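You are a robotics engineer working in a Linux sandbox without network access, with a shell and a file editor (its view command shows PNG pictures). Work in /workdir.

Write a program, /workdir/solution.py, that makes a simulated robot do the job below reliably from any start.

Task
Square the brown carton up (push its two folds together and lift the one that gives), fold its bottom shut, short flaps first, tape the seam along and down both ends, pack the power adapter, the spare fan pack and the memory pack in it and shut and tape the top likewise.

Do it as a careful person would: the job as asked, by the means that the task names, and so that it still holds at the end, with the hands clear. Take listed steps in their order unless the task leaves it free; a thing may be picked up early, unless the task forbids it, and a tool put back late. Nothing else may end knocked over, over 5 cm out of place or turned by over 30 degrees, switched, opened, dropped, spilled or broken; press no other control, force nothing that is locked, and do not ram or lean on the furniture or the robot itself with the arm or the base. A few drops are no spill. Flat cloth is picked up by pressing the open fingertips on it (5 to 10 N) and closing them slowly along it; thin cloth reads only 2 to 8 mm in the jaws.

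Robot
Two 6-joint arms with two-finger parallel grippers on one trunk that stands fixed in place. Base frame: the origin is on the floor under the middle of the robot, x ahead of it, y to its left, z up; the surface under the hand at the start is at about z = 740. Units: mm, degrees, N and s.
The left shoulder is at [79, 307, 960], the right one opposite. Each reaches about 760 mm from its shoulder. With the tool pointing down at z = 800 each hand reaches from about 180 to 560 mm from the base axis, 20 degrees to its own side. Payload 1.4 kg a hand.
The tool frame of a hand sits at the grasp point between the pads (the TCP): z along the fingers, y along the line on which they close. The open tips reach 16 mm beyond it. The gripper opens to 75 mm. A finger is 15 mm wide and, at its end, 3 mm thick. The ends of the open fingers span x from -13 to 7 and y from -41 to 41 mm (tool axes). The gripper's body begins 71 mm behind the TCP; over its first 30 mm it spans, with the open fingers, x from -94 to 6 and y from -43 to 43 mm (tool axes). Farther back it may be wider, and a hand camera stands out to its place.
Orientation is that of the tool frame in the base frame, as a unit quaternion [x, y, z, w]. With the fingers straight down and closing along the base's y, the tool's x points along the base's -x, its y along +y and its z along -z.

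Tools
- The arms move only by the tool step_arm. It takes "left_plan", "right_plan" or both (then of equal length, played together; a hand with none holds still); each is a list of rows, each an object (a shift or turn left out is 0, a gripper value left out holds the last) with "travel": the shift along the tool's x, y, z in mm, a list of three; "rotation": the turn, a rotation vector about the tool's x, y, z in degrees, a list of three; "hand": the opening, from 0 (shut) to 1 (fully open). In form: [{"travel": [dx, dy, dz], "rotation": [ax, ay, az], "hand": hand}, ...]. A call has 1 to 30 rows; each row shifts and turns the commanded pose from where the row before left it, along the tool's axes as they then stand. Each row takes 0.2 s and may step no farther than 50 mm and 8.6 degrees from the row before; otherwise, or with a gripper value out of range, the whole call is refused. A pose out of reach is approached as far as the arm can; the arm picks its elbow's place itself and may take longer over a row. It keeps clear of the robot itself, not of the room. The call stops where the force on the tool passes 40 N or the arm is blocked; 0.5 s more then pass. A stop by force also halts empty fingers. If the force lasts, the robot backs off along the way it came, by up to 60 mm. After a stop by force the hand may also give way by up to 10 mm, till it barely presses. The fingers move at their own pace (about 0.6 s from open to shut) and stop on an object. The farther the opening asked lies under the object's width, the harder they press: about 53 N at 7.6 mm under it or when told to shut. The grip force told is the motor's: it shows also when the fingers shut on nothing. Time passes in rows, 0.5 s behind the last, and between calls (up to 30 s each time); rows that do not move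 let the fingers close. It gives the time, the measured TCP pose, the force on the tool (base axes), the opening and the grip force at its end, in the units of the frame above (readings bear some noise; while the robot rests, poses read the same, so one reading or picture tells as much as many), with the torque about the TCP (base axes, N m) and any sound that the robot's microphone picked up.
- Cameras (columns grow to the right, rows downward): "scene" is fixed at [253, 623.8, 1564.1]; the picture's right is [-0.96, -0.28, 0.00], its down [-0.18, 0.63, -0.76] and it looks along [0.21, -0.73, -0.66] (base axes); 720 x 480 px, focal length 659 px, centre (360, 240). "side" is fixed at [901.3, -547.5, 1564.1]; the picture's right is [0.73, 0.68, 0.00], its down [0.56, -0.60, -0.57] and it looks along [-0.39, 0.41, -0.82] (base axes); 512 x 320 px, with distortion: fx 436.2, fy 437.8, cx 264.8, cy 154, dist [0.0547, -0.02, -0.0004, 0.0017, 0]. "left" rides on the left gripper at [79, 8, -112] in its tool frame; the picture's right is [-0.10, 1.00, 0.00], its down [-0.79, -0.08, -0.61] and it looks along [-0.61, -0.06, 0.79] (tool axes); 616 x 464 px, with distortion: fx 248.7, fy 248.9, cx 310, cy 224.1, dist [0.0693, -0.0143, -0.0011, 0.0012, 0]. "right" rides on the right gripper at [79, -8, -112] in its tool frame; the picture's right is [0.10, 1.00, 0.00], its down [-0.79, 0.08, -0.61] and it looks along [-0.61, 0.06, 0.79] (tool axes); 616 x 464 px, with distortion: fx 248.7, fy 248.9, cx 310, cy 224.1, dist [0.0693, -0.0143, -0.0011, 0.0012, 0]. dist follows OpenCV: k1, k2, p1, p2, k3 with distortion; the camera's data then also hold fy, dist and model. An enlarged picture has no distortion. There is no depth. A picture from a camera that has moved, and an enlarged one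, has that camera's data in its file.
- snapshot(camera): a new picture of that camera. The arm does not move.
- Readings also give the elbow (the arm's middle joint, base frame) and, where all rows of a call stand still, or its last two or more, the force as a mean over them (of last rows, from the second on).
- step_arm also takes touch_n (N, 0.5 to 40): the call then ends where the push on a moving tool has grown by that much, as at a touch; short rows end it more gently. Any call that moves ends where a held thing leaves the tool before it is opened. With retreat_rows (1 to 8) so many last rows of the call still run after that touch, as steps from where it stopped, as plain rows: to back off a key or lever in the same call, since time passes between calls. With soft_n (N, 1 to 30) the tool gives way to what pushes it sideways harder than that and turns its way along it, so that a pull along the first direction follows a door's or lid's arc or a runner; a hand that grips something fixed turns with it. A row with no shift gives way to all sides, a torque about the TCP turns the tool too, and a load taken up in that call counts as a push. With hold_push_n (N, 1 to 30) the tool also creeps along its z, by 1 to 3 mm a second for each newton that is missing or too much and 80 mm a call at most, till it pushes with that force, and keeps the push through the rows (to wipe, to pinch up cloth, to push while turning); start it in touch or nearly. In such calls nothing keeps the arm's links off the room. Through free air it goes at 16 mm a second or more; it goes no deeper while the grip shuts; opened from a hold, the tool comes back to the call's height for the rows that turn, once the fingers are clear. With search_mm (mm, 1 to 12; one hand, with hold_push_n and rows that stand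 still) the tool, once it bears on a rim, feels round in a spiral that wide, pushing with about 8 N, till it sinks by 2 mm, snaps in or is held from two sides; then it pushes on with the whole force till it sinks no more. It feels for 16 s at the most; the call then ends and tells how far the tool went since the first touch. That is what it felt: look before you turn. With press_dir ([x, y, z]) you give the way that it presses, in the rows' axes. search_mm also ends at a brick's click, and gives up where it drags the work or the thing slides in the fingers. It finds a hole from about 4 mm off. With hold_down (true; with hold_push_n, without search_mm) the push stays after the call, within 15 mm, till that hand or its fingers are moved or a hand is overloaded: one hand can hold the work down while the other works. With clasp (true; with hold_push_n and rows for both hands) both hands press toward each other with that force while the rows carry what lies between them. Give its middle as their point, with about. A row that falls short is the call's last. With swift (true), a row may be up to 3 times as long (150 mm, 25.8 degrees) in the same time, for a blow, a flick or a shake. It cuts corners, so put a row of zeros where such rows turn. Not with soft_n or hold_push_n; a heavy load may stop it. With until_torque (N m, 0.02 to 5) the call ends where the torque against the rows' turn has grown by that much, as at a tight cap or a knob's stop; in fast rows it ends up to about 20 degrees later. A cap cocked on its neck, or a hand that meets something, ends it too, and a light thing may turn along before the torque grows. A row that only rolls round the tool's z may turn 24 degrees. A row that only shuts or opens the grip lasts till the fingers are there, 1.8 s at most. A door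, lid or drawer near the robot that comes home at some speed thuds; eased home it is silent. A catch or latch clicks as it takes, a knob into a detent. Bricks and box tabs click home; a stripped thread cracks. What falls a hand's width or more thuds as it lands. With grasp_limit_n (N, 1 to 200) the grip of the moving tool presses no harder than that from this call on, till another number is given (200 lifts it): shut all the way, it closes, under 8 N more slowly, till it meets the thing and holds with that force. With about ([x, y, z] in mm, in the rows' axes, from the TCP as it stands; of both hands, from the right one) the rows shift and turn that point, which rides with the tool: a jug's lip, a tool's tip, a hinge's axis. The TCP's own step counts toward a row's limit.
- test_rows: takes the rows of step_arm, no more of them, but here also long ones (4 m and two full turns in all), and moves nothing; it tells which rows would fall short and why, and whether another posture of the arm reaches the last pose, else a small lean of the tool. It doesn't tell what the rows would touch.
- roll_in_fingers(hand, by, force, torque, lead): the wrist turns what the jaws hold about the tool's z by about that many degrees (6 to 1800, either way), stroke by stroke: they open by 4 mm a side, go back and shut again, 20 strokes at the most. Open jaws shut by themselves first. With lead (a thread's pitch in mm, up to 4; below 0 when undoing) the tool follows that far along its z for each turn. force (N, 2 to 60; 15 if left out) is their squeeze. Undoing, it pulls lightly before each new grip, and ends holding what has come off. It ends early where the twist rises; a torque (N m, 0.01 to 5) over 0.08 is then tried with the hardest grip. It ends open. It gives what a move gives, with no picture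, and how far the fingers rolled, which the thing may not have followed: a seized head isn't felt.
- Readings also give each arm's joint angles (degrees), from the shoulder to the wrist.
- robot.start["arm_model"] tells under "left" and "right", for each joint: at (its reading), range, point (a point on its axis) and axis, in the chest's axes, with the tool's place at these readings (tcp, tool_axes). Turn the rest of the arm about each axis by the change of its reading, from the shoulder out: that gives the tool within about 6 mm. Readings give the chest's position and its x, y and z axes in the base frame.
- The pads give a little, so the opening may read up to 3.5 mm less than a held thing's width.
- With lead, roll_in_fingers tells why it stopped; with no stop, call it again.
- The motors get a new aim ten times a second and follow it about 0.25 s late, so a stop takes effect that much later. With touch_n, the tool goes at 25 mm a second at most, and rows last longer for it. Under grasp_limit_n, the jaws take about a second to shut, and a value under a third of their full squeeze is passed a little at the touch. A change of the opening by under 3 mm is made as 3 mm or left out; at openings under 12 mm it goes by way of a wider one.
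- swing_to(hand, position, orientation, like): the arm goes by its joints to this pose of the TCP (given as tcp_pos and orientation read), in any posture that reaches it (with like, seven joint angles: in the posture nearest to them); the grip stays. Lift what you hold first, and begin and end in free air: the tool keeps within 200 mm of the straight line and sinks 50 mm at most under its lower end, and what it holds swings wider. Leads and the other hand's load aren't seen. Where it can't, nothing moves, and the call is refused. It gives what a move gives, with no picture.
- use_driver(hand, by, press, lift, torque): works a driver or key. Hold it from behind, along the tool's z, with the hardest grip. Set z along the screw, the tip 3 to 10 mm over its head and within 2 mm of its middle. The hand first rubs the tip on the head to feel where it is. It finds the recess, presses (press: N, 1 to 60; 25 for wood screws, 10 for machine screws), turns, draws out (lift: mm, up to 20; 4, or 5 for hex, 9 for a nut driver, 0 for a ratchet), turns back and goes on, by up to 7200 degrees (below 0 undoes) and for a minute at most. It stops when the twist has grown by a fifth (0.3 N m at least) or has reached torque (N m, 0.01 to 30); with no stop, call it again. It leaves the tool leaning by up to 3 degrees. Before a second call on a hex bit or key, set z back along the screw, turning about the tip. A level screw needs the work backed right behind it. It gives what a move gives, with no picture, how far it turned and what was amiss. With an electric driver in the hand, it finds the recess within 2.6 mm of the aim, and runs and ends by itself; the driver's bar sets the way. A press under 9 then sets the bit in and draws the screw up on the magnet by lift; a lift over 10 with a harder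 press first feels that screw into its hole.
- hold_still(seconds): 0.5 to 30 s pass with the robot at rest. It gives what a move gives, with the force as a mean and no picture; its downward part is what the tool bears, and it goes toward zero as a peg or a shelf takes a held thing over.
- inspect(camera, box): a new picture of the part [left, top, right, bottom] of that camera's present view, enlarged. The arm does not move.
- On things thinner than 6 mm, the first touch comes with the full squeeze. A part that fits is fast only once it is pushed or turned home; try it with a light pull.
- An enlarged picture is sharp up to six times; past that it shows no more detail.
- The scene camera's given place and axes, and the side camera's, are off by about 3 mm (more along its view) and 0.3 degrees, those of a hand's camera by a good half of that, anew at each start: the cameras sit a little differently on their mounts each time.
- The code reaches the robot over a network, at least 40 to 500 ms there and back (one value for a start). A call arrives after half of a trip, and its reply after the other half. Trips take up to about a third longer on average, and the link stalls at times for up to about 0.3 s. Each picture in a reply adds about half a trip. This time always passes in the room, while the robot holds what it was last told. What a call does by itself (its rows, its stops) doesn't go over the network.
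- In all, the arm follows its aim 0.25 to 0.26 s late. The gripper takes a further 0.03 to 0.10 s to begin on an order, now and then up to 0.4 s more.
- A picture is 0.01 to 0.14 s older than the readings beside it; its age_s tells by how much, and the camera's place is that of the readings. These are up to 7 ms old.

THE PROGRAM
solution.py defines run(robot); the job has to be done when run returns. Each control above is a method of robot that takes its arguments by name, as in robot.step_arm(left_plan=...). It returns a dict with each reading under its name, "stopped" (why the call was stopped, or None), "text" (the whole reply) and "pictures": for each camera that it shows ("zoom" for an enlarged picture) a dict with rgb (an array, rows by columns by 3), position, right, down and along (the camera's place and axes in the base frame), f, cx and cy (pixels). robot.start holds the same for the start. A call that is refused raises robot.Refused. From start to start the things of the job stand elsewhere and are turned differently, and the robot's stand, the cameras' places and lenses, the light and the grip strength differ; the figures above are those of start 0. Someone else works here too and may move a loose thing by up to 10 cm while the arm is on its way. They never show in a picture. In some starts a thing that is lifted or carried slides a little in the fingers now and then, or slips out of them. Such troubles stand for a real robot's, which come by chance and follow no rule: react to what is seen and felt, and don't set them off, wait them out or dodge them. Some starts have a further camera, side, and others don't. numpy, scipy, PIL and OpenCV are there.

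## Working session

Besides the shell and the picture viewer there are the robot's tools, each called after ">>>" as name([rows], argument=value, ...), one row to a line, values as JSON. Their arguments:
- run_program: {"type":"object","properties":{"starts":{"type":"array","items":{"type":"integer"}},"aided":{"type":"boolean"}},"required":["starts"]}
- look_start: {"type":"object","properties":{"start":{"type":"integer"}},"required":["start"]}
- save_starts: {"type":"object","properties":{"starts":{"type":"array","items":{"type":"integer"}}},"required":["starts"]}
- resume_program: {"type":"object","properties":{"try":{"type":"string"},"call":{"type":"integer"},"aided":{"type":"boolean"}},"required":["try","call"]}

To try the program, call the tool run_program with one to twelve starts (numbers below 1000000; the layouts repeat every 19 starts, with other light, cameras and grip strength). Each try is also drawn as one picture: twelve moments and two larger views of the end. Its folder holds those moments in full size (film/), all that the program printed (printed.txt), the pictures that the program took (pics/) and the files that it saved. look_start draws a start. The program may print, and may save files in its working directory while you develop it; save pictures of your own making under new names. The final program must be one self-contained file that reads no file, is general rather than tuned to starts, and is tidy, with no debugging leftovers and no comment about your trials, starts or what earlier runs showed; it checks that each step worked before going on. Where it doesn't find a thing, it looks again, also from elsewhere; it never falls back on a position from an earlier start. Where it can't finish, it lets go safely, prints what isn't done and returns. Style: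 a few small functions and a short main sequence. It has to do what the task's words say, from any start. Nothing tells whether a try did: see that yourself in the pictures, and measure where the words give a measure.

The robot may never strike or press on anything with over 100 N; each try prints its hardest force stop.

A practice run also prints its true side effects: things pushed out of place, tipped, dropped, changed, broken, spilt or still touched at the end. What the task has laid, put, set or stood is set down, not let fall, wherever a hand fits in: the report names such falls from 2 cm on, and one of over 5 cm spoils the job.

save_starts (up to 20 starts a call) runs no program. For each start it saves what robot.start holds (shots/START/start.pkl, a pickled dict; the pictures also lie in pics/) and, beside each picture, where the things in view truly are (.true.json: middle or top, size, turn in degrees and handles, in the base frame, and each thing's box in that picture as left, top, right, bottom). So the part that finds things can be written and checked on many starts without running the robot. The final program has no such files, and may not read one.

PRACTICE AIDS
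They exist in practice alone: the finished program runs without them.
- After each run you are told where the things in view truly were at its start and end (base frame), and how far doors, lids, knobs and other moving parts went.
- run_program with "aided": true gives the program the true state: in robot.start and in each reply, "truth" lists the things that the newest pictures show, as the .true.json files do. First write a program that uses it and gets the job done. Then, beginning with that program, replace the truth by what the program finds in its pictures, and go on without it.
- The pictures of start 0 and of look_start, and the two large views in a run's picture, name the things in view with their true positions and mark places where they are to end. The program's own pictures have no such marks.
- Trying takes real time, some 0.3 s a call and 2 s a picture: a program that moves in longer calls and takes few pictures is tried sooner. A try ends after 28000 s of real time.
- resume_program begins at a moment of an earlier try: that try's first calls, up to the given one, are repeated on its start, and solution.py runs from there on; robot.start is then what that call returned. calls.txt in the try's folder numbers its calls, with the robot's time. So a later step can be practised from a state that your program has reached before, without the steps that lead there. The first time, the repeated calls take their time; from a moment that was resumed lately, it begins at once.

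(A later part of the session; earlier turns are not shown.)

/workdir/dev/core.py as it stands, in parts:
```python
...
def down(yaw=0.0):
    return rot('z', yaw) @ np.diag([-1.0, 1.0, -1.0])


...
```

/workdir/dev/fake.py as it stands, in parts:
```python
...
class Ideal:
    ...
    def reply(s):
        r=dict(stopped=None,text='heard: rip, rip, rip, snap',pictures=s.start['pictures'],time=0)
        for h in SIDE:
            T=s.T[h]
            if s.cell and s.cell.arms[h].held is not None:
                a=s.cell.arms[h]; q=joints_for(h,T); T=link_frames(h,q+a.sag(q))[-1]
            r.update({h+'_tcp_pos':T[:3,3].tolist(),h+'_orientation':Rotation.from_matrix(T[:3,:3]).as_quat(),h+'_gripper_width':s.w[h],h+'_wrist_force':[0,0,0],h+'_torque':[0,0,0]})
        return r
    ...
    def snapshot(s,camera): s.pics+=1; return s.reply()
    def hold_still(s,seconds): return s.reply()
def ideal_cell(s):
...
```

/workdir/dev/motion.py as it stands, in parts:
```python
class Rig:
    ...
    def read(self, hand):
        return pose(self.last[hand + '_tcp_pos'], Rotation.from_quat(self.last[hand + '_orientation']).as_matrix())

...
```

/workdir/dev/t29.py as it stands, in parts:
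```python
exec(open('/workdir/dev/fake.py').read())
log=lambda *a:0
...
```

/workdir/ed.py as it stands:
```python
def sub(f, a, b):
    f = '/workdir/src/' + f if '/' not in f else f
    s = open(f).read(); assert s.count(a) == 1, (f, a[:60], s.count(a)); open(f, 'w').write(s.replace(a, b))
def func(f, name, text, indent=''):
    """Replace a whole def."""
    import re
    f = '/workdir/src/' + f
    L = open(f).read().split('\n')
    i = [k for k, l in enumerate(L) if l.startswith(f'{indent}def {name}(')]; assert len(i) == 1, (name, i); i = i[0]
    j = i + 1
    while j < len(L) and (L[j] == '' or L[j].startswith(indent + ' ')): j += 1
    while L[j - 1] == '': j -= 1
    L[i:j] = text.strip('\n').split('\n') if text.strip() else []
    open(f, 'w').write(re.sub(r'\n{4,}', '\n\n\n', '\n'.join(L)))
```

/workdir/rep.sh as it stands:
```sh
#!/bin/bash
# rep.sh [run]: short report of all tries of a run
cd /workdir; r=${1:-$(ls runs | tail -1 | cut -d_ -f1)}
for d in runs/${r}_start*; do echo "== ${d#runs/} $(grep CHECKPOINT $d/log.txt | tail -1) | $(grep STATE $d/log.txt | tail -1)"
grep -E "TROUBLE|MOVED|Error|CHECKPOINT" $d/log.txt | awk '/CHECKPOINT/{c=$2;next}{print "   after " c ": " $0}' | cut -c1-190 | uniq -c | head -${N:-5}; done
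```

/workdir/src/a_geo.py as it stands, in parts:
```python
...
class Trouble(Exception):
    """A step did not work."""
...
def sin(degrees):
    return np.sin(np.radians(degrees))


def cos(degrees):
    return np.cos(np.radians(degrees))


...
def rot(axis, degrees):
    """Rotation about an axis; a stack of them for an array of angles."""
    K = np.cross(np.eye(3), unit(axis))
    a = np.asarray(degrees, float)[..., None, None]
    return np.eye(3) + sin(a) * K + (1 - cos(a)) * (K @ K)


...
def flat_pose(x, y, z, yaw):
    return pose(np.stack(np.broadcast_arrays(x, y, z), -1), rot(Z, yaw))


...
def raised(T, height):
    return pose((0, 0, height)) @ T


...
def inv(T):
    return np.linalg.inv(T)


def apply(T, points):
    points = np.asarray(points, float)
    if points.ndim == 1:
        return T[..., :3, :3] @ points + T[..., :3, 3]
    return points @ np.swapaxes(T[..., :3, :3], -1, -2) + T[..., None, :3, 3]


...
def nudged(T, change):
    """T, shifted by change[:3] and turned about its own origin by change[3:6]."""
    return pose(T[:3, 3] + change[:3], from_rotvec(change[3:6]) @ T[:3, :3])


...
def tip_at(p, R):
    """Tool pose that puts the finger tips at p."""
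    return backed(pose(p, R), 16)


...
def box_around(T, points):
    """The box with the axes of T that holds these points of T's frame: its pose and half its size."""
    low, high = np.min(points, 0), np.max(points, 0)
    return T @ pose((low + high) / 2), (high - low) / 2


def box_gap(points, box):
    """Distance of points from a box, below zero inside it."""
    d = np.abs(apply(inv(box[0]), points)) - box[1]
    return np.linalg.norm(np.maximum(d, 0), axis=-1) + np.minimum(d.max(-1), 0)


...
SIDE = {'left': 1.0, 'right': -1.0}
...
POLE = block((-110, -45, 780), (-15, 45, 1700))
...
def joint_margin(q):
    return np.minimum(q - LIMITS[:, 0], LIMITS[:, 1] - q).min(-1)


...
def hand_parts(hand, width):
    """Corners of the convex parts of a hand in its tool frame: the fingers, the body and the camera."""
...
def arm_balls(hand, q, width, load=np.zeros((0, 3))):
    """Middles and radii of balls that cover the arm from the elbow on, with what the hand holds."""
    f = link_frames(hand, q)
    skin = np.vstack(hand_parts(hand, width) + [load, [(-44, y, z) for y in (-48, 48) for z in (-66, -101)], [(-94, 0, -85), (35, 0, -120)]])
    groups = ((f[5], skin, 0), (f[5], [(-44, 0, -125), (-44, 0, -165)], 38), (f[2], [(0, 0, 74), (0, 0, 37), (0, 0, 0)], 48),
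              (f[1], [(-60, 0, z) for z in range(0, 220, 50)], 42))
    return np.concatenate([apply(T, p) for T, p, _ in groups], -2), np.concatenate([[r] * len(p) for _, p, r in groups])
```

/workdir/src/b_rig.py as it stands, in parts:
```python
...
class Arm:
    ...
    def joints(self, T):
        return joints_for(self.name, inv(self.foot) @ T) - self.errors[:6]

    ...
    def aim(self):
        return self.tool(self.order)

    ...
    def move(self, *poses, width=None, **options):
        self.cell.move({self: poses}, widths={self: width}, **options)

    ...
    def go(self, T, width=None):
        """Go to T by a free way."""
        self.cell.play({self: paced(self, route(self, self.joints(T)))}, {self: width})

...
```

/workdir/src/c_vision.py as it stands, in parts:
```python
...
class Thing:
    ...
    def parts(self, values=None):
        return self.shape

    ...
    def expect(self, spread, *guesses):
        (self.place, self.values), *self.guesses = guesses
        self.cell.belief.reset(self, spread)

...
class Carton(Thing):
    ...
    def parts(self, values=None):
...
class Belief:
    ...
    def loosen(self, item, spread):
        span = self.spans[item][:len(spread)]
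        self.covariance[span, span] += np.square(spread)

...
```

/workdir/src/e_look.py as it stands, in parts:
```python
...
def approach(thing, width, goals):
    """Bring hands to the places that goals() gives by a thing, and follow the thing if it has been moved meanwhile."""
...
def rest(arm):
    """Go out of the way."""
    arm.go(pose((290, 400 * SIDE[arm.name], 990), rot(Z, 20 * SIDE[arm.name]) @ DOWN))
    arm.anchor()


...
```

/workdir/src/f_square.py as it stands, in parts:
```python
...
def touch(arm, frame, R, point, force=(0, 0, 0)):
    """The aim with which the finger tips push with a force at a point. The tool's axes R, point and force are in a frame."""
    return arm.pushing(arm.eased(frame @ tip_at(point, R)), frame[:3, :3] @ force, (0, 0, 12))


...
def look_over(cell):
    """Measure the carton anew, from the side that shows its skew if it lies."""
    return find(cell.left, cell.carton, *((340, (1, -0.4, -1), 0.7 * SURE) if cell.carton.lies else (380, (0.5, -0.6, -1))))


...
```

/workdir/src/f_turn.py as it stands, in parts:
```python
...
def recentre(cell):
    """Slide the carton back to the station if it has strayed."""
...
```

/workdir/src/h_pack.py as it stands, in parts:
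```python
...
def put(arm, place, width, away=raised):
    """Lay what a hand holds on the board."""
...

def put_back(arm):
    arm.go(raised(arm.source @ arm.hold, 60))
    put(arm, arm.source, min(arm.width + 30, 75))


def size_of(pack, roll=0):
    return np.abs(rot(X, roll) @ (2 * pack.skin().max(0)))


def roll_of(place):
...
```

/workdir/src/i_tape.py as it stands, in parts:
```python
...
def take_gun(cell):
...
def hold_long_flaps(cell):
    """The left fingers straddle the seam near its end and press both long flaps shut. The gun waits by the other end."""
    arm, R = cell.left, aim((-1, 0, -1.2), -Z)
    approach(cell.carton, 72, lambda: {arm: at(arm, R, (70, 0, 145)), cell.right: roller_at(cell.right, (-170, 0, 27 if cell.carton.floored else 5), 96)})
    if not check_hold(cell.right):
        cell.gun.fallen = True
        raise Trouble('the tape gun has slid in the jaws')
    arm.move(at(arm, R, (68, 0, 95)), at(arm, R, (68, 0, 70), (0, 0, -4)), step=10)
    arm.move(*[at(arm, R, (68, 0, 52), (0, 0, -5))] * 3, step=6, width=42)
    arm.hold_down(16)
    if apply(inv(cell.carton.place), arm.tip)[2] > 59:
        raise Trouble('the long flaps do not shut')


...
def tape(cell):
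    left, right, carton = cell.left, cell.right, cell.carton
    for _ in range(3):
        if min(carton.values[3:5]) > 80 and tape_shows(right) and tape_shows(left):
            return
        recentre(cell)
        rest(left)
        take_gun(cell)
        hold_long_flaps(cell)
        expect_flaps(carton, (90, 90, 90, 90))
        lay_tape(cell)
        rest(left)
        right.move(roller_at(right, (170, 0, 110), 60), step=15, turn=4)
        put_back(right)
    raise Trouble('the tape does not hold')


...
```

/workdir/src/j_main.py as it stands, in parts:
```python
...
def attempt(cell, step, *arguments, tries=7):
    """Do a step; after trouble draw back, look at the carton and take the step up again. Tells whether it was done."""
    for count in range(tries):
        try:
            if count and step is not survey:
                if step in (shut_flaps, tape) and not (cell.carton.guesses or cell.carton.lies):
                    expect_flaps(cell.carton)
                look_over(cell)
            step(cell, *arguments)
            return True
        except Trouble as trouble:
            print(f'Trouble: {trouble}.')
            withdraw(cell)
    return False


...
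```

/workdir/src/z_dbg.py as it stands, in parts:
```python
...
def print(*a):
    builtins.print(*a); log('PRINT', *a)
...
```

```bash
cd /workdir && cp -r src dev/src_bak_094 && cat > src/g_flaps.py <<'EOF'


# ---------------------------------------------------------------- shutting the flaps

STAGES = ((0, 0, 0, 0), (30, 0, 0, 0), (92, 0, 0, 0), (92, 42, 0, 0), (92, 85, 50, 0), (92, 85, 0, 50), (92, 85, 50, 50), (90, 90, 90, 90))


def at(arm, R, point, force=(0, 0, 0)):
    """As touch, in the carton's frame."""
    carton = arm.cell.carton
    return touch(arm, carton.place, R, point + X * point[1] * sin(carton.values[0]), force)


def tip_height(arm):
    """The finger tips' z in the carton's frame."""
    return apply(inv(arm.cell.carton.place), arm.tip)[2]


def expect_flaps(carton, *choices):
    """The angles of the upper flaps are near one of these sets."""
    guesses = [(carton.place, np.r_[carton.values[0], flaps, carton.values[5:]]) for flaps in choices]
    carton.expect(np.r_[6, 6, 0.7, 0.6, 0.6, 3, 3, np.full(4, 10.0), np.full(4, 2.0)], *guesses)


def look_at_flaps(cell):
    """See how far the flaps are folded. It takes a whole view of the carton to tell that."""
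    carton = cell.carton
    if not (carton.lies or carton.guesses):
        expect_flaps(carton, carton.values[1:5], *STAGES)
    rest(cell.right)
    look_over(cell)
    carton.guesses = []


def wedge(arm, R, out, fold, along, slope=41, inset=22, lean=22):
    """The aim that holds a flap at an angle by a steep push on its edge, which does not shift the light carton.

    out is the way that the flap's wall faces; slope is that of the finger's flank, inset how far the tip lies past the edge."""
    hinge, spring = (111.75 * out + 41.5 * Z, 240) if out[0] else (76.7 * out + 45.5 * Z, 420)
    flank, lean = max(fold, slope), np.clip(90 - fold, 0, lean)
    point = hinge + 76 * (Z * cos(fold) - out * sin(fold)) + along * np.abs(np.cross(out, Z))
    point += inset * (out * sin(flank) - Z * cos(flank)) + 4 * (out * cos(flank) + Z * sin(flank))
    force = spring * np.clip(0.4 + fold / 25, 0, 1) / ((76 if fold < slope else 76 - inset) * max(sin(fold + lean), 0.3))
    return at(arm, R, point, -force * (out * sin(lean) + Z * cos(lean)))


def fold_short(cell, out):
    """The right finger folds a short flap down and lets it spring back. Tells whether it went down."""
    arm, R = cell.right, aim(0.47 * out + (0, -0.05, -1), Y)
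    approach(cell.carton, 0, lambda: {arm: at(arm, R, 138 * out + (0, 15, 165))})
    arm.move(at(arm, R, 140 * out + (0, 15, 105)), step=15)
    arm.move(*[wedge(arm, R, out, fold, 15) for fold in np.arange(0, 91, 7.5)], step=8)
    folded = tip_height(arm) < 80
    arm.move(wedge(arm, R, out, 70, 15), at(arm, R, 100 * out + (0, 15, 100)), at(arm, R, 105 * out + (0, 15, 160)), step=15)
    return folded


def crease_left_flap(cell):
    """Push the left flap down into the carton and pinch it against its wall, so that it springs back no further than level."""
    arm, R, creased = cell.right, aim(-Z, Y), False

    def jaws(x, z, force=0):
        return at(arm, R, (x, 22, z), (0, 0, -force))
    approach(cell.carton, 75, lambda: {arm: jaws(146, 160)})
    arm.move(jaws(146, 100), step=15)
    arm.move(jaws(120, 88), jaws(102, 72, 2), jaws(98, 58, 3), jaws(96, 45, 4), jaws(96, 25, 4), step=8)
    if tip_height(arm) < 36:
        arm.move(jaws(96, 5, 4), step=8)
        for width in (45, 10):
            arm.move(*[jaws(116 - width / 2, 3, 4)] * 4, step=4, width=width, grasp_limit_n=30)
        creased = tip_height(arm) < 15 and arm.width < 16
        arm.move(*[jaws(96, 10)] * 3, step=8, width=75)
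    arm.move(jaws(96, 50), jaws(100, 155), step=12)
    return creased


def fold_short_flaps(cell, skew):
    """Tells whether both lie ready for the long flaps. A skewed carton is only squared, as the first flap springs back."""
    carton, (left, right, *long) = cell.carton, cell.carton.values[1:5]
    rest(cell.left)
    if not fold_short(cell, X):
        return False
    expect_flaps(carton, (max(left, 30), right, *long), (30, right, *long))
    if abs(carton.values[0]) > skew or not crease_left_flap(cell):
        return False
    expect_flaps(carton, (92, right, *long))
    if not fold_short(cell, -X):
        return False
    expect_flaps(carton, (92, 42, *long))
    return True


def fold_long(cell, out):
    """The left finger folds a long flap down and stays on it. Returns the poses by which it leaves."""
    arm, R = cell.left, aim(0.45 * out + (-0.8, 0, -0.42), -Z)
    folds = [wedge(arm, R, out, fold, 55, 58, 20, 16) for fold in np.arange(0, 91, 7.5)]
    arm.go(at(arm, R, 101 * out + (65, 0, 165)), 0)
    arm.move(at(arm, R, 103 * out + (55, 0, 125)), step=15)
    arm.move(*folds, step=8)
    if not 38 < tip_height(arm) < 65:
        raise Trouble('a long flap does not go down')
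    return folds[8], at(arm, R, 50 * out + (55, 0, 115)), at(arm, R, 40 * out + (100, 0, 155))


def fold_long_flaps(cell):
    """While the left finger folds each long flap, the right one holds down the flap that was folded before it."""
    left, right, carton, R = cell.left, cell.right, cell.carton, aim((0, -0.3, -1), Y)
    look_over(cell)
    approach(carton, 0, lambda: {right: at(right, R, (-95, -22, 160))})
    right.move(at(right, R, (-95, -22, 110)), step=15)
    right.move(*[wedge(right, R, -X, fold, -22, 0, 18) for fold in (40, 60, 80, 95)], step=8)
    leaving = fold_long(cell, Y)
    right.move(at(right, R, (-60, -22, 70)), at(right, R, (-60, 25, 70)), wedge(right, R, Y, 90, -60, 0, 24), step=10)
    left.move(*leaving, step=10)
    left.move(*fold_long(cell, -Y), step=10)
    right.move(at(right, R, (-60, 38, 75)), at(right, R, (-60, 50, 150)), step=10)
    expect_flaps(carton, (92, 85, 50, 50))


def shut_flaps(cell):
    """Fold the short flaps, then the long ones over them. These stay ajar till they are taped."""
    for turn in range(6):
        look_at_flaps(cell)
        long = cell.carton.values[3:5]
        if min(long) > 38:
            return
        recentre(cell)
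        if max(long) > 20 or fold_short_flaps(cell, 5 + turn):
            fold_long_flaps(cell)
    raise Trouble('the flaps do not stay folded')
EOF
awk '/CHECKPOINT packed/{p=1} /CHECKPOINT shut2 /{p=0} p' runs/092_start100/log.txt | cut -c1-130 | sed -n '14,90p'
```

```text
[428] r -60,18,46 F-1,-1,5 | 
[429] r -105,17,154 F1,1,-1 | 
see136 scene carton 0.95/99 d3.2 at [ 428.  -113.8  795.1] [-1. 92. 42. -1.  1. 90. 90. 80. 86.]
see137 right carton 0.96/142 d1.0 at [ 427.9 -114.1  795.2] [-1. 92. 42. -1.  1. 90. 90. 80. 86.]
see138 left carton 0.92/133 d1.9 at [ 427.  -114.5  795.1] [-1. 92. 42. -1. -1. 90. 90. 80. 86.]
see139 scene carton 0.96/118 d2.7 at [ 427.8 -113.8  795. ] [-1. 92. 42. -1. -1. 90. 90. 80. 86.]
see140 right carton 0.71/134 d1.8 at [ 428.  -114.2  795. ] [-1. 92. 42. -1. -0. 90. 90. 80. 86.]
[437] r -92,-20,107 F-1,-4,0 | 
[438] r -56,-13,36 F0,0,4 | 
[440] l 55,97,134 F0,0,1 | 
[442] l 67,86,110 F15,5,22 | 
[443] r -56,31,38 F-2,-1,2 | 
[444] l 100,40,160 F-1,0,-1 | 
[446] l 57,-102,136 F0,0,1 | 
[448] l 63,-87,118 F12,-5,21 | 
[449] l 100,-41,162 F-1,0,0 | 
[450] r -60,53,144 F0,-1,-1 | 
see141 scene carton 0.88/82 d3.5 at [ 432.5 -114.9  795. ] [-1. 92. 42. -1.  3. 90. 90. 80. 86.]
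see142 right carton 0.95/265 d0.8 at [ 432.1 -115.4  795.3] [-1. 92. 42. -0.  2. 90. 90. 80. 86.]
see143 left carton 0.94/135 d1.6 at [ 433.1 -118.   795.1] [-0. 92. 57. -0.  2. 90. 90. 80. 86.]
see144 scene carton 0.94/118 d2.7 at [ 432.4 -115.1  795.1] [-1. 92. 57. -0.  2. 90. 90. 80. 86.]
see145 right carton 0.71/133 d1.7 at [ 432.6 -115.4  794.9] [-1. 92. 57. -0.  2. 90. 90. 80. 86.]
[458] r -95,-20,107 F0,0,1 | 
[459] r -54,-10,36 F-1,1,3 | 
[461] l 55,98,135 F0,0,1 | 
[463] l 70,82,110 F17,5,23 | 
[464] r -57,31,38 F0,-1,3 | 
[465] l 100,39,161 F-2,1,-1 | 
[467] l 57,-101,137 F0,0,1 | 
[469] l 64,-85,118 F13,-5,21 | 
[470] l 100,-43,163 F-3,-1,0 | 
[471] r -59,52,145 F-1,-1,-1 | 
see146 scene carton 0.90/74 d3.4 at [ 438.7 -114.1  794.9] [-1. 90. 85. 50.  3. 90. 90. 80. 86.]
see147 right carton 0.99/266 d0.9 at [ 438.6 -114.4  794.8] [-1. 92. 57.  1.  1. 90. 90. 80. 86.]
see148 left carton 0.94/135 d1.6 at [ 439.6 -116.9  794.7] [-1. 92. 57.  1.  1. 90. 90. 80. 86.]
see149 scene carton 0.94/112 d2.7 at [ 438.7 -114.3  794.7] [-1. 92. 57.  1.  1. 90. 90. 80. 86.]
see150 right carton 0.71/133 d1.7 at [ 439.  -114.7  794.5] [-1. 92. 57.  1.  1. 90. 90. 80. 86.]
[479] r -94,-19,106 F-2,-3,1 | 
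[480] r -55,-9,37 F-1,1,3 | 
[482] l 54,97,136 F0,0,0 | 
[484] l 70,85,111 F13,6,23 | 
[485] r -57,30,38 F-1,-2,2 | 
[486] l 100,40,163 F-1,0,0 | 
[488] l 57,-100,136 F0,0,0 | 
[490] l 92,-48,40 F11,1,14 | 
[491] l 101,-43,163 F-3,0,1 | 
[492] r -59,52,144 F0,-1,-1 | 
see151 scene carton 0.92/85 d3.4 at [ 455.5 -121.1  794.5] [-1. 92. 57.  1.  2. 90. 90. 80. 86.]
see152 right carton 0.94/249 d0.8 at [ 455.7 -122.1  794.6] [-1. 92. 57.  1.  1. 90. 90. 80. 86.]
see153 scene carton 1.00/45 d4.5 at [ 455.9 -122.2  794.6] [-1. 92. 57.  1.  1. 90. 90. 80. 86.]
see154 left carton 1.00/33 d4.5 at [ 456.3 -121.7  794.5] [-1. 92. 57.  1.  1. 90. 90. 80. 86.]
see155 right carton 0.70/113 d2.1 at [ 455.1 -121.3  794.7] [-1. 92. 57.  1.  1. 90. 90. 80. 86.]
[500] l 69,-10,91 F-2,0,0 r -84,5,39 F-1,1,0 | 
[501] l 136,-8,111 F-1,-1,2 r -146,2,88 F-2,-1,0 | 
see156 left carton 0.94/202 d1.4 at [418.5 -68.9 795.1] [-1. 92. 57.  1.  0. 90. 90. 80. 86.]
see157 left carton 0.92/142 d1.8 at [417.3 -69.1 795.1] [-1. 92. 57.  1.  0. 90. 90. 80. 86.]
see158 scene carton 0.78/93 d3.2 at [418.5 -68.5 795.1] [-1. 92. 57.  1.  0. 90. 90. 80. 86.]
see159 right carton NO
[511] r -95,-19,106 F-1,-2,1 | 
[512] r -53,-11,34 F-2,0,3 | 
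[514] l 54,97,137 F1,0,0 | 
[516] l 70,83,110 F17,5,25 | 
[517] r -55,32,38 F1,1,2 | 
[518] l 98,39,165 F-1,0,0 | 
[520] l 57,-100,138 F0,0,0 | 
[522] l 54,-29,72 F1,-1,11 | 
[523] l 101,-41,166 F-1,1,1 | 
[524] r -58,53,146 F0,-1,0 | 
see160 scene carton 0.98/97 d3.7 at [394.2 -69.5 795.1] [-2. 92. 57. -1. -0. 90. 90. 80. 86.]
see161 right carton 0.93/182 d1.3 at [393.1 -69.2 795. ] [-1. 26. 18.  0. -1. 90. 90. 80. 86.]
see162 scene carton 1.00/62 d4.6 at [393.  -69.7 795.1] [-1. 26. 18.  0. -1. 90. 90. 80. 86.]
see163 left carton NO
see164 right carton 1.00/123 d2.4 at [393.7 -70.6 795. ] [-1. 26. 18.  0. -1. 90. 90. 80. 86.]
[533] l 116,1,43 F10,0,1 r -111,1,28 F-11,-2,-2 | 
[534] l 152,2,98 F0,1,-1 r -144,1,87 F1,1,-1 | 
see165 left carton 0.72/102 d2.3 at [ 424.9 -113.6  794.9] [-1. 26. 18.  1. -1. 90. 90. 80. 86.]
see166 scene carton 0.96/136 d3.0 at [ 424.9 -113.2  794.9] [-1. 25. 18.  1. -0. 90. 90. 80. 86.]
```

```bash
cd /workdir && awk '/CHECKPOINT packed/{p=1} /CHECKPOINT shut2 /{p=0} p' runs/090_start74/log.txt | cut -c1-130 | sed -n '14,80p'; echo; for d in runs/08[5-9]* runs/09[01]*; do grep -hE "^\[[0-9]+\] r (6|7|8|9)[0-9],1[0-9],[4-9][0-9] F" $d/log.txt 2>/dev/null | head -3 | awk -v d=${d#runs/} '{print d, $3, $4, $NF}'; done | awk '{printf "%s %s %s | ", $2,$3,$4} NR%4==0{print ""}'
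```

```text
[403] l 52,98,131 F0,1,0 | 421,-113,795 y133 t0 0,0,95,0,-1
[405] l 41,42,99 F7,1,19 | 421,-113,795 y133 t0 0,3,95,40,-1
[406] r -63,6,60 F1,-1,8 | 421,-113,795 y133 t0 0,3,86,40,-1
[407] l 93,38,157 F0,0,0 | 417,-115,795 y131 t0 0,1,86,38,-1
[409] l 54,-102,128 F-1,0,1 | 417,-115,795 y131 t0 0,1,86,38,-1
[411] l 41,-51,100 F5,-3,18 | 416,-116,795 y131 t0 0,3,86,37,37
[412] l 97,-44,156 F-1,-1,0 | 416,-116,795 y131 t0 0,-1,86,37,19
[413] r -62,44,148 F0,0,0 | 416,-116,795 y131 t0 0,-1,81,17,18
see139 scene carton 0.73/116 d2.2 err 0,-1,0,0 T 0,-1,81,17,18 E 0,92,42,-1,19
see140 right carton NO
see141 left carton 0.89/152 d1.4 err 0,-4,-1,0 T 0,-1,81,17,18 E 0,92,61,0,18
see142 scene carton 0.75/128 d2.1 err 0,-1,-1,0 T 0,-1,81,17,18 E 0,92,61,0,19
see143 right carton NO
[421] r -96,-19,108 F-2,-3,0 | 416,-116,795 y131 t0 0,-1,81,17,18
[422] r -53,-12,48 F0,2,7 | 416,-116,795 y131 t0 0,-1,86,17,17
[424] l 53,98,130 F0,-1,1 | 416,-116,795 y131 t0 0,-1,86,17,17
[426] l 42,50,98 F6,4,18 | 417,-115,795 y131 t0 0,2,87,38,16
[427] r -63,6,61 F0,-4,9 | 417,-115,795 y131 t0 0,2,86,39,16
[428] l 97,41,157 F-2,0,1 | 416,-116,795 y130 t0 0,-1,86,42,16
[430] l 52,-98,127 F0,0,0 | 416,-116,795 y130 t0 0,-1,86,42,16
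[432] l 41,-49,100 F4,-3,19 | 416,-117,795 y131 t0 0,3,86,42,37
[433] l 97,-43,156 F-1,-1,-1 | 415,-117,795 y131 t0 0,-2,86,43,20
[434] r -58,51,147 F0,1,-1 | 415,-117,795 y131 t0 0,-2,81,17,19
see144 scene carton 0.75/114 d2.3 err 1,0,-1,-1 T 0,-2,81,17,19 E 0,92,61,-1,20
see145 right carton NO
see146 left carton 0.89/148 d1.4 err 1,-4,-1,-1 T 0,-2,81,17,19 E 0,92,61,0,19
see147 scene carton 0.74/127 d2.1 err 1,0,-1,0 T 0,-2,81,17,19 E 0,92,62,0,20
see148 right carton NO
[442] r -98,-20,110 F-1,-1,0 | 415,-117,795 y131 t0 0,-2,81,17,19
[443] r -53,-11,49 F0,4,9 | 415,-117,795 y131 t0 0,-2,86,17,18
[445] l 55,100,131 F0,0,1 | 416,-116,795 y131 t0 0,-2,86,17,18
[447] l 42,50,99 F7,3,19 | 416,-116,795 y131 t0 0,2,86,37,18
[448] r -62,6,61 F1,-4,11 | 417,-116,795 y131 t0 0,2,86,40,18
[449] l 97,42,155 F-1,-1,0 | 415,-116,795 y130 t0 0,-2,85,35,18
[451] l 54,-98,130 F0,1,1 | 415,-116,795 y130 t0 0,-2,85,35,18
[453] l 38,-56,99 F5,-3,18 | 408,-121,795 y133 t0 0,2,90,21,35
[454] l 94,-54,156 F-2,0,0 | 408,-121,795 y133 t0 0,-2,90,21,20
[455] r -58,47,146 F0,-2,1 | 408,-121,795 y133 t0 0,-2,81,17,19
see149 scene carton 0.74/116 d2.3 err 0,-1,-1,0 T 0,-2,81,17,19 E 0,92,62,-1,20
see150 right carton NO
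see151 left carton 0.75/113 d2.0 err 1,-5,-1,0 T 0,-2,81,17,19 E 0,92,67,1,20
see152 scene carton 0.76/132 d2.2 err 0,-1,-1,0 T 0,-2,81,17,19 E 0,92,67,1,20
see153 right carton NO
[463] r -96,-18,109 F-2,-2,1 | 408,-121,795 y133 t0 0,-2,81,17,19
[464] r -53,-10,47 F-2,3,10 | 408,-121,795 y133 t0 0,-2,87,17,18
[466] l 56,100,127 F1,1,1 | 408,-121,795 y133 t0 0,-2,87,17,17
[468] l 44,50,100 F6,4,19 | 409,-121,795 y133 t0 0,2,88,36,17
[469] r -61,7,62 F2,-3,11 | 409,-121,795 y133 t0 0,2,86,38,17
[470] l 95,41,155 F-3,1,-1 | 399,-128,795 y126 t0 0,-1,88,22,17
[472] l 67,-102,130 F0,1,0 | 399,-128,795 y126 t0 0,-1,88,22,17
[474] l 42,-61,101 F7,-3,20 | 392,-133,795 y129 t0 0,2,90,22,33
[475] l 99,-53,155 F-1,0,0 | 392,-133,795 y129 t0 0,-2,91,22,20
[476] r -63,31,145 F1,1,-1 | 392,-133,795 y129 t0 0,-2,82,21,20
see154 scene carton 0.73/115 d2.2 err 1,-1,-1,0 T 0,-2,82,21,20 E 0,92,67,1,21
see155 right carton NO
see156 left carton 0.94/159 d1.3 err 1,-4,-1,0 T 0,-2,82,21,20 E 0,92,67,1,21
see157 scene carton 0.75/127 d2.1 err 1,-1,-1,0 T 0,-2,82,21,20 E 0,92,67,1,21
see158 right carton NO
[484] r -97,-20,111 F0,0,1 | 392,-133,795 y129 t0 0,-2,82,21,20
[485] r -52,-11,49 F-1,1,9 | 393,-133,795 y129 t0 0,-2,85,21,18
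[487] l 57,99,127 F0,1,1 | 393,-133,795 y129 t0 0,-2,86,21,18
[489] l 45,50,100 F7,4,20 | 393,-133,795 y129 t0 0,2,86,36,18
[490] r -62,6,54 F0,-3,5 | 394,-133,795 y129 t0 0,2,86,36,18
[491] l 94,41,155 F-1,-1,0 | 384,-138,795 y123 t0 0,0,88,22,18
[493] l 66,-102,130 F1,0,0 | 384,-138,795 y123 t0 0,0,88,22,18
[495] l 42,-61,101 F4,-3,19 | 376,-142,795 y126 t0 0,2,93,22,33
[496] l 100,-54,155 F-1,0,-1 | 376,-142,795 y126 t0 0,-1,94,22,20

70,14,56 F1,2,7 3,73,0,-2,-1 | 91,16,66 F5,2,8 7,48,0,-4,0 | 81,13,60 F2,3,9 4,65,0,-2,0 | 62,18,45 F0,0,3 0,88,0,1,-1 | 
82,18,64 F3,2,7 5,56,0,-3,-4 | 70,17,53 F0,1,6 3,78,0,-2,-4 | 65,14,46 F1,0,5 0,85,0,1,-1 | 95,16,61 F2,-3,8 5,47,0,-2,1 | 
70,18,49 F1,0,4 2,84,0,-2,1 | 62,17,47 F2,2,3 0,87,0,1,-1 | 63,18,55 F0,2,5 3,76,0,-2,-1 | 68,14,50 F0,1,4 3,84,0,0,-2 | 
79,17,63 F1,-2,11 5,58,0,-4,-1 | 61,14,47 F-1,-1,4 0,84,0,1,-1 | 76,16,62 F5,2,8 5,60,0,-4,0 | 64,12,63 F1,3,9 -1,65,0,1,-1 | 
76,17,62 F1,-1,9 4,62,0,-3,-1 | 61,15,51 F-1,-2,5 0,81,0,1,-2 | 65,16,59 F1,2,8 3,73,0,-2,-2 | 92,14,62 F3,1,6 1,49,0,0,-1 | 
80,13,56 F1,1,5 0,71,0,-1,-1 | 66,18,54 F1,1,5 3,77,0,-2,-1 | 71,19,62 F1,2,9 4,68,0,-4,-1 | 90,11,65 F2,-2,9 4,50,0,-1,-2 | 
97,10,60 F3,2,7 1,46,0,-2,-2 | 80,18,63 F2,0,11 6,58,0,-5,-1 | 87,17,61 F1,0,6 5,54,0,-3,-1 | 75,16,52 F0,0,6 3,75,0,-2,-1 | 
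61,14,47 F0,-1,5 0,84,0,1,-1 | 70,12,48 F2,3,3 1,87,0,0,-1 | 60,15,45 F3,5,2 -2,89,0,0,-1 | 90,10,66 F6,3,6 6,46,0,-3,-1 | 
66,12,47 F2,1,4 -2,88,0,1,0 | 71,18,62 F1,1,10 5,65,0,-5,-1 | 78,18,61 F2,2,6 4,61,0,-3,-1 | 63,15,47 F1,-1,5 0,84,0,0,-1 | 
90,18,64 F5,0,8 6,46,0,-3,-2 | 97,13,57 F3,-2,9 4,46,0,-2,-2 | 93,13,62 F3,-1,8 6,45,0,-3,-2 | 75,18,63 F1,0,10 5,62,0,-5,-1 | 
```

```bash
cd /workdir && N=40 ./rep.sh 092 | awk '/start105/{p=1} /start106/{p=0} p' | cut -c1-170; grep -n -B22 -A6 -m1 "put_back" runs/092_start105/log.txt | cut -c1-150
```

```text
== 092_start105 CHECKPOINT shut2 374 t 829.9 | STATE at [ 427.5 -117.   795.6] [-1. 92. 85. 50. 50. 90. 90. 88. 88.]
      1    after shut2: TROUBLE a move was stopped: out of reach < stay let_go put put_back tape
      1    after shut2: TROUBLE the tape gun is not gripped < take take_gun tape doing steps
      4    after shut2: TROUBLE the tape does not hold < tape doing steps <module> _run_code
      1    after shut2: TROUBLE a move was stopped: stopped in row 9 (right hand): the arm was blocked; the commanded pose is now the measured < roll lay_tape tape
      1    after shut2: TROUBLE a hand cannot reach its aim < go put_back tape doing
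      2    after shut2: TROUBLE a hand cannot reach its aim < go put_back draw_back withdraw doing
      1    after shut2: TROUBLE a move was stopped: out of reach < draw_back withdraw doing
      1    after shut2:     if not attempt(cell, step, *a): raise RuntimeError('gave up')
      1    after shut2: RuntimeError: gave up
367-[412] r -12,65,-8 F-3,0,-3 w22 | 
368-[413] r -11,67,3 F-6,2,-4 w22 | 
369-[414] r -4,59,21 F-7,2,-1 w22 | 
370-[415] r 9,52,36 F-9,3,-1 w22 | 
371-[416] r 28,47,55 F-9,3,2 w22 | 
372-[417] r 40,42,60 F-8,3,-4 w22 | 
373-      [418] heard: snap
374-[418] r 128,-14,59 F-2,1,-3 w22 | 
375-[419] r 127,-13,62 F0,0,2 w22 | 
376-[420] r 122,4,74 F-3,0,6 w22 | 
377-[421] r 104,6,79 F3,-2,7 w22 | 
378-[422] r 101,3,81 F2,-2,11 w22 | 
379-[423] r 100,3,81 F2,0,16 w22 | 
380-[424] r 87,-6,62 F2,-1,9 w22 | 
381-[425] r 90,-3,12 F1,-4,-5 w22 | 
382-[426] r 145,-14,19 F-4,-3,-3 w22 | 
383-[427] l 75,-90,112 F1,5,1 | 
384-[429] r 179,-10,114 F0,-1,-4 w22 | 
385-[432] r -466,177,22 F1,0,-3 w22 | 
386-[433] r -469,176,19 F3,2,0 w22 | 
387-[434] r -377,348,-18 F1,2,1 w22 | 
388-      [435] right hand out of reach, approached as far as the arm can: row 1 (row 1: the arm can't take that pose from this posture; short by 0.0 
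389:TROUBLE a move was stopped: out of reach < stay let_go put put_back tape
390-[435] r -378,348,-16 F0,1,0 w52 | 
391-PRINT Trouble: a move was stopped: out of reach.
392-[436] l 477,-250,268 F0,1,-1 | 
393-[437] r -370,355,60 F0,0,-1 w52 | 
394-see127 left carton 0.96/126 d14.4 at [349.6  92.6 795.5] [-0.  0.  4.  2.  0. 90. 90. 88. 88.]
395-see128 left carton 0.89/133 d2.8 at [355.5  96.  795.6] [-1.  2.  7. -2.  1. 90. 90. 88. 88.]
```

```bash
cd /workdir && cat > /tmp/e.py <<'EOF'
exec(open('/workdir/ed.py').read())
func('g_flaps.py', 'look_at_flaps', '''
def look_at_flaps(cell):
    """Look the carton over and see how far its flaps are folded, which only such a whole view can tell."""
    carton = cell.carton
    if not carton.lies:
        carton.guesses += [with_flaps(carton, flaps) for flaps in STAGES]
        cell.belief.loosen(carton, FLAPS_MOVED)
    rest(cell.right)
    look_over(cell)
''')
func('g_flaps.py', 'expect_flaps', '''
def with_flaps(carton, flaps):
    return carton.place, np.r_[carton.values[0], flaps, carton.values[5:]]


def expect_flaps(carton, *choices):
    """The angles of the upper flaps are near one of these sets."""
    carton.expect(FLAPS_MOVED, *[with_flaps(carton, flaps) for flaps in choices])
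''')
sub('g_flaps.py', '(90, 90, 90, 90))\n', '(90, 90, 90, 90))\nFLAPS_MOVED = np.r_[6, 6, 0.7, 0.6, 0.6, 3, 3, np.full(4, 10.0), np.full(4, 2.0)]\n')
func('g_flaps.py', 'shut_flaps', '''
def shut_flaps(cell):
    """Fold the short flaps, then the long ones over them. These stay ajar till they are taped."""
    for turn in range(7):
        long = cell.carton.values[3:5]
        if min(long) > 38:
            return
        recentre(cell)
        if max(long) > 20 or fold_short_flaps(cell, 5 + turn):
            fold_long_flaps(cell)
        look_at_flaps(cell)
    raise Trouble('the flaps do not stay folded')
''')
sub('j_main.py', '''                if step in (shut_flaps, tape) and not (cell.carton.guesses or cell.carton.lies):
                    expect_flaps(cell.carton)
                look_over(cell)
''', '''                look_at_flaps(cell)
''')
sub('i_tape.py', "    if apply(inv(cell.carton.place), arm.tip)[2] > 59:\n", "    if not 38 < tip_height(arm) < 59:\n")
sub('i_tape.py', '''        recentre(cell)
        rest(left)
        take_gun(cell)''', '''        shut_flaps(cell)
        recentre(cell)
        rest(left)
        take_gun(cell)''')
sub('i_tape.py', '''        put_back(right)
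    raise''', '''        put_back(right)
        look_at_flaps(cell)
    raise''')
func('h_pack.py', 'put_back', '''
def put_back(arm):
    """Lay what a hand holds where it came from. If it has slid in the jaws, the reach may ask for a turn or a nearer place."""
    places = np.array([nudged(arm.source, np.r_[x, 0, 0, 0, 0, turn]) for x in (0, -50) for turn in (0, 20, -20, 45, -45, 90, -90)])
    spare = joint_margin(arm.joints(np.array([places, raised(places, 60)]) @ arm.hold)).min(0)
    place = places[np.minimum(spare, 2).argmax()]
    arm.go(raised(place @ arm.hold, 60))
    put(arm, place, min(arm.width + 30, 75))
''')
EOF
python3 /tmp/e.py; grep -h -A1 -E "^\[[0-9]+\] l (6|7)[0-9],-?[0-9],[45][0-9] .* w4[0-9]" runs/09[012]*/log.txt | grep -E "^\[" | awk '{print $3}' | tr '\n' ' '; cat dev/lib.py | head -20
```

```text
67,-1,57 67,-1,47 -159,-9,-13 75,-6,48 75,-5,47 -157,-5,-13 68,-2,55 68,-2,47 -162,-6,-1 68,-3,59 67,-3,49 -153,-4,-13 67,0,59 66,-1,48 -154,-3,1 73,-4,58 72,-3,47 -154,-9,-13 68,-5,56 68,-4,47 -154,0,-14 66,3,46 39,3,56 78,4,40 65,-6,-2 71,-1,58 71,-1,47 -153,-6,-14 70,-1,58 70,0,47 -149,-4,-12 71,-5,48 -154,-1,2 70,-4,58 69,-2,47 -152,-10,-13 67,-1,57 66,-1,48 -153,-5,-13 68,0,56 67,0,48 -151,-2,1 71,-1,57 69,-1,47 -155,-2,-14 69,1,57 69,-1,47 -155,-4,1 67,-4,58 67,-2,48 -157,-5,-14 67,-3,48 -154,-5,0 71,0,57 71,1,47 -152,-3,-17 71,-2,55 71,0,47 -152,-1,0 69,1,58 68,1,47 -152,-2,-14 73,-2,48 -150,-3,0 69,0,58 68,0,49 -155,-1,-14 69,-4,59 69,-3,48 -156,-1,-1 69,-1,57 68,-1,48 -151,-4,-15 69,2,57 69,3,47 -155,-3,-13 69,-4,59 69,-2,47 -159,-1,1 69,0,58 68,-1,48 -150,-2,-11 68,-3,57 67,-3,48 -152,-4,6 68,-2,48 -155,-5,-15 70,-2,56 69,-3,47 -153,-3,-14 68,-5,56 67,-5,46 -154,-4,0 import glob
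for _f in sorted(glob.glob('/workdir/src/[a-x]_*.py')): exec(compile(open(_f).read(),_f,'exec'))
import pickle,json,time
from PIL import Image
np.set_printoptions(precision=1, suppress=True, linewidth=220)
def load(f):
    f=glob.glob(f)[0] if '*' in f else f
    return pickle.load(open(f,'rb'))
def save(im,f='/workdir/v/a.png'): Image.fromarray(np.asarray(im).astype(np.uint8)).save(f)
def sheet(ims,cols=3,scale=1,f='/workdir/v/a.png'):
    ims=[cv2.resize(i,(int(616*scale),int(464*scale)),interpolation=cv2.INTER_AREA) for i in ims]
    ims+=[0*ims[0]]*(-len(ims)%cols); save(np.vstack([np.hstack(ims[k:k+cols]) for k in range(0,len(ims),cols)]),f)
def things(s):
    d={}
    for k in (s%19,s%19+19):
        for f in glob.glob(f'/workdir/shots/{k}/pics/*.true.json'):
            for t in json.load(open(f))['things']: d.setdefault(t['name'],t)
    return d
class Fake:
    def __init__(s,start): s.start=start
```

```bash
cd /workdir && sed -i 's/if not 38 < tip_height(arm) < 59:/if not 41 < tip_height(arm) < 59:/' src/i_tape.py && python3 - <<'EOF'
s=open('/workdir/dev/fake.py').read()
s=s.replace("h+'_torque':[0,0,0]})","h+'_torque':[0,0,0],h+'_joint angles':[0]*7})").replace("    def hold_still(","    def swing_to(s,**k): return s.reply()\n    def hold_still(")
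open('/workdir/dev/fake.py','w').write(s)
EOF
time OMP_NUM_THREADS=1 python3 dev/t14.py
```

```text
0 OK 3317 --- lay_tapeR[26,4,99]
1 OK 3195 - lay_tapeR[24,4,99]
2 OK 3172 -- push_foldL[32,0,0] stand_upL[12,3,99] lay_tapeR[23,0,99]
3 OK 3324 --- push_foldL[45,0,0] lay_tapeR[26,4,99]
4 OK 3275 -- push_foldL[46,0,0] lay_tapeR[24,4,99]
5 OK 3332 --- push_foldL[46,0,0] lay_tapeR[25,4,99]
6 OK 3411 --- lay_tapeR[24,4,99]
7 OK 3136 - stand_upL[13,4,99] lay_tapeR[24,4,99]
8 OK 3401 ---- lay_tapeR[24,4,99]
9 OK 3405 --- fold_shorR[11,64,-23] crease_leR[11,49,-24] fold_longR[13,51,-19] lay_tapeR[31,4,99] tip_overR[11,69,-20]
10 OK 3365 --- lay_tapeR[24,4,99]
11 OK 3293 -- lay_tapeR[24,4,99]
12 OK 3254 - lay_tapeR[24,4,99]
13 OK 3274 -- lay_tapeR[25,4,99]
14 OK 3334 --- crease_leR[11,49,-20] lay_tapeR[27,4,99]
15 OK 3188 - push_foldL[47,0,0] lay_tapeR[24,4,99]
16 OK 3460 ---- fold_shorR[11,65,-22] crease_leR[11,49,-24] fold_longR[12,51,-19] lay_tapeR[31,4,99] tip_overR[11,76,-20]
17 OK 3188 - lay_tapeR[24,4,99]
18 OK 3233 - lay_tapeR[24,4,99]
real	2m26.161s
user	4m36.600s
sys	0m1.876s
```

```bash
cd /workdir && cat > dev/t36.py <<'EOF'
"""axes for spreading both long flaps"""
exec(open('/workdir/dev/fake.py').read())
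c=ideal_cell(0); C=c.carton
ST=[flat_pose(x,y,z,133) for x,y in ((400,-130),(425,-117),(490,-82)) for z in (795,869)]
C.values=np.zeros(9); P=C.parts(); short=[box_around(np.eye(4),P[k]) for k in (1,4)]
def dense(h):
    out=[]
    for p in hand_parts(h,0):
        out+= [a+t*(b-a) for a in p for b in p for t in (0,.25,.5)]
    return np.unique(np.round(out),axis=0)
cand={}
for h,s in SIDE.items():
    arm=c.arms[h]; D=dense(h); L=[]
    for a in (0.6,0.8,1,1.2,1.5):
      for b in (-0.4,-0.2,0,0.2,0.4):
        for roll in range(0,360,15):
            R=aim((-s*a,s*b,-1),Y)@rot(Z,roll)
            T=[tip_at((0,-s*y,z),R) for y,z in ((45,150),(45,100),(90,100))]
            W=np.array([S@t for S in ST for t in T]); q=arm.joints(W); m=joint_margin(q).min()
            if m<8: continue
            g=min(box_gap(apply(t,D),b_).min() for t in T for b_ in short)
            pts=apply(T[1],D); side=(76-np.abs(pts[pts[:,2]<123,1])).min()
            if g<12 or side<5: continue
            mid,rad=arm_balls(h,q,0); pole=(box_gap(mid,box_around(np.eye(4),POLE))-rad).min()
            if pole<15: continue
            L.append((a,b,roll,m,g,side,mid,rad))
    cand[h]=L; print(h,len(L))
res=[]
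for l in cand['left']:
    for r in cand['right']:
        k=[1,10,16]
        g=min((cdist(l[6][i],r[6][i])-l[7][:,None]-r[7]).min() for i in k)
        res.append((g,l[:6],r[:6]))
res.sort(key=lambda x:-x[0])
for g,l,r in res[:25]: print(round(g),np.round(l,1),np.round(r,1))
print()
for g,l,r in [x for x in res if x[1][:2]==x[2][:2]][:12]: print(round(g),np.round(l,1),np.round(r,1))
EOF
time OMP_NUM_THREADS=1 python3 dev/t36.py
```

```text
left 78
right 0

real	0m1.120s
user	0m1.070s
sys	0m0.036s
```

```bash
cd /workdir && sed -i 's/for a in (0.6,0.8,1,1.2,1.5):/for a in (0,0.2,0.4,0.6,0.8,1,1.2,1.5):/; s/for b in (-0.4,-0.2,0,0.2,0.4):/for b in (-0.4,-0.2,0,0.2,0.4,0.6,0.8):/; s/((45,150),(45,100),(90,100))/((35,150),(35,100),(85,100))/; s/if m<8: continue/if m<4: continue/' dev/t36.py && time OMP_NUM_THREADS=1 python3 dev/t36.py
```

```text
left 102
right 97
61 [ 1.   0.2 75.  18.6 16.2 21.8] [ 0.   0.8 90.  31.2 47.7  5.7]
61 [ 1.2  0.2 75.  35.1 12.7 18.9] [ 0.   0.8 90.  31.2 47.7  5.7]
61 [ 1.5  0.2 75.  49.  12.5 16.9] [ 0.   0.8 90.  31.2 47.7  5.7]
61 [ 1.2  0.2 75.  35.1 12.7 18.9] [ 0.2  0.6 90.  28.  33.  13.8]
61 [ 1.5  0.2 75.  49.  12.5 16.9] [ 0.2  0.6 90.  28.  33.  13.8]
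61 [ 1.   0.4 60.   8.1 16.8 16.1] [ 0.   0.8 90.  31.2 47.7  5.7]
61 [ 1.5  0.2 75.  49.  12.5 16.9] [  0.4   0.8 270.    7.5  41.7   6.5]
61 [ 1.   0.4 60.   8.1 16.8 16.1] [ 0.2  0.6 90.  28.  33.  13.8]
61 [ 1.   0.2 75.  18.6 16.2 21.8] [ 0.2  0.8 75.  38.3 29.9  5.2]
61 [ 1.   0.4 45.  11.8 22.2 13.9] [ 0.   0.8 90.  31.2 47.7  5.7]
61 [ 1.2  0.2 75.  35.1 12.7 18.9] [ 0.2  0.8 75.  38.3 29.9  5.2]
61 [ 1.   0.2 60.  19.6 18.7 24. ] [ 0.   0.8 90.  31.2 47.7  5.7]
61 [ 1.   0.4 60.   8.1 16.8 16.1] [  0.4   0.8 270.    7.5  41.7   6.5]
61 [ 1.2  0.2 60.  35.6 14.1 21.7] [ 0.   0.8 90.  31.2 47.7  5.7]
61 [ 1.5  0.2 75.  49.  12.5 16.9] [ 0.2  0.8 75.  38.3 29.9  5.2]
61 [ 1.   0.4 60.   8.1 16.8 16.1] [ 0.   0.6 90.  33.9 50.1 13.2]
61 [ 1.   0.4 60.   8.1 16.8 16.1] [  0.2   0.8 270.   10.2  57.8   5.9]
61 [ 1.   0.4 60.   8.1 16.8 16.1] [  0.    0.8 270.   11.4  47.7   5.7]
61 [ 1.   0.4 45.  11.8 22.2 13.9] [ 0.2  0.6 90.  28.  33.  13.8]
61 [  0.8   0.6 165.   15.2  27.2  19.8] [ 0.2  0.8 75.  38.3 29.9  5.2]
61 [  0.8   0.6 180.    7.7  27.   14.4] [ 0.4  0.8 60.  31.5 14.1  5.7]
61 [ 1.   0.4 60.   8.1 16.8 16.1] [ 0.2  0.4 90.  11.7 33.8 21.8]
61 [ 1.   0.2 60.  19.6 18.7 24. ] [ 0.2  0.6 90.  28.  33.  13.8]
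61 [ 1.2  0.2 60.  35.6 14.1 21.7] [ 0.2  0.6 90.  28.  33.  13.8]
61 [ 1.   0.2 30.  27.3 21.  14.2] [ 0.   0.8 90.  31.2 47.7  5.7]

real	0m2.417s
user	0m2.352s
sys	0m0.064s
```

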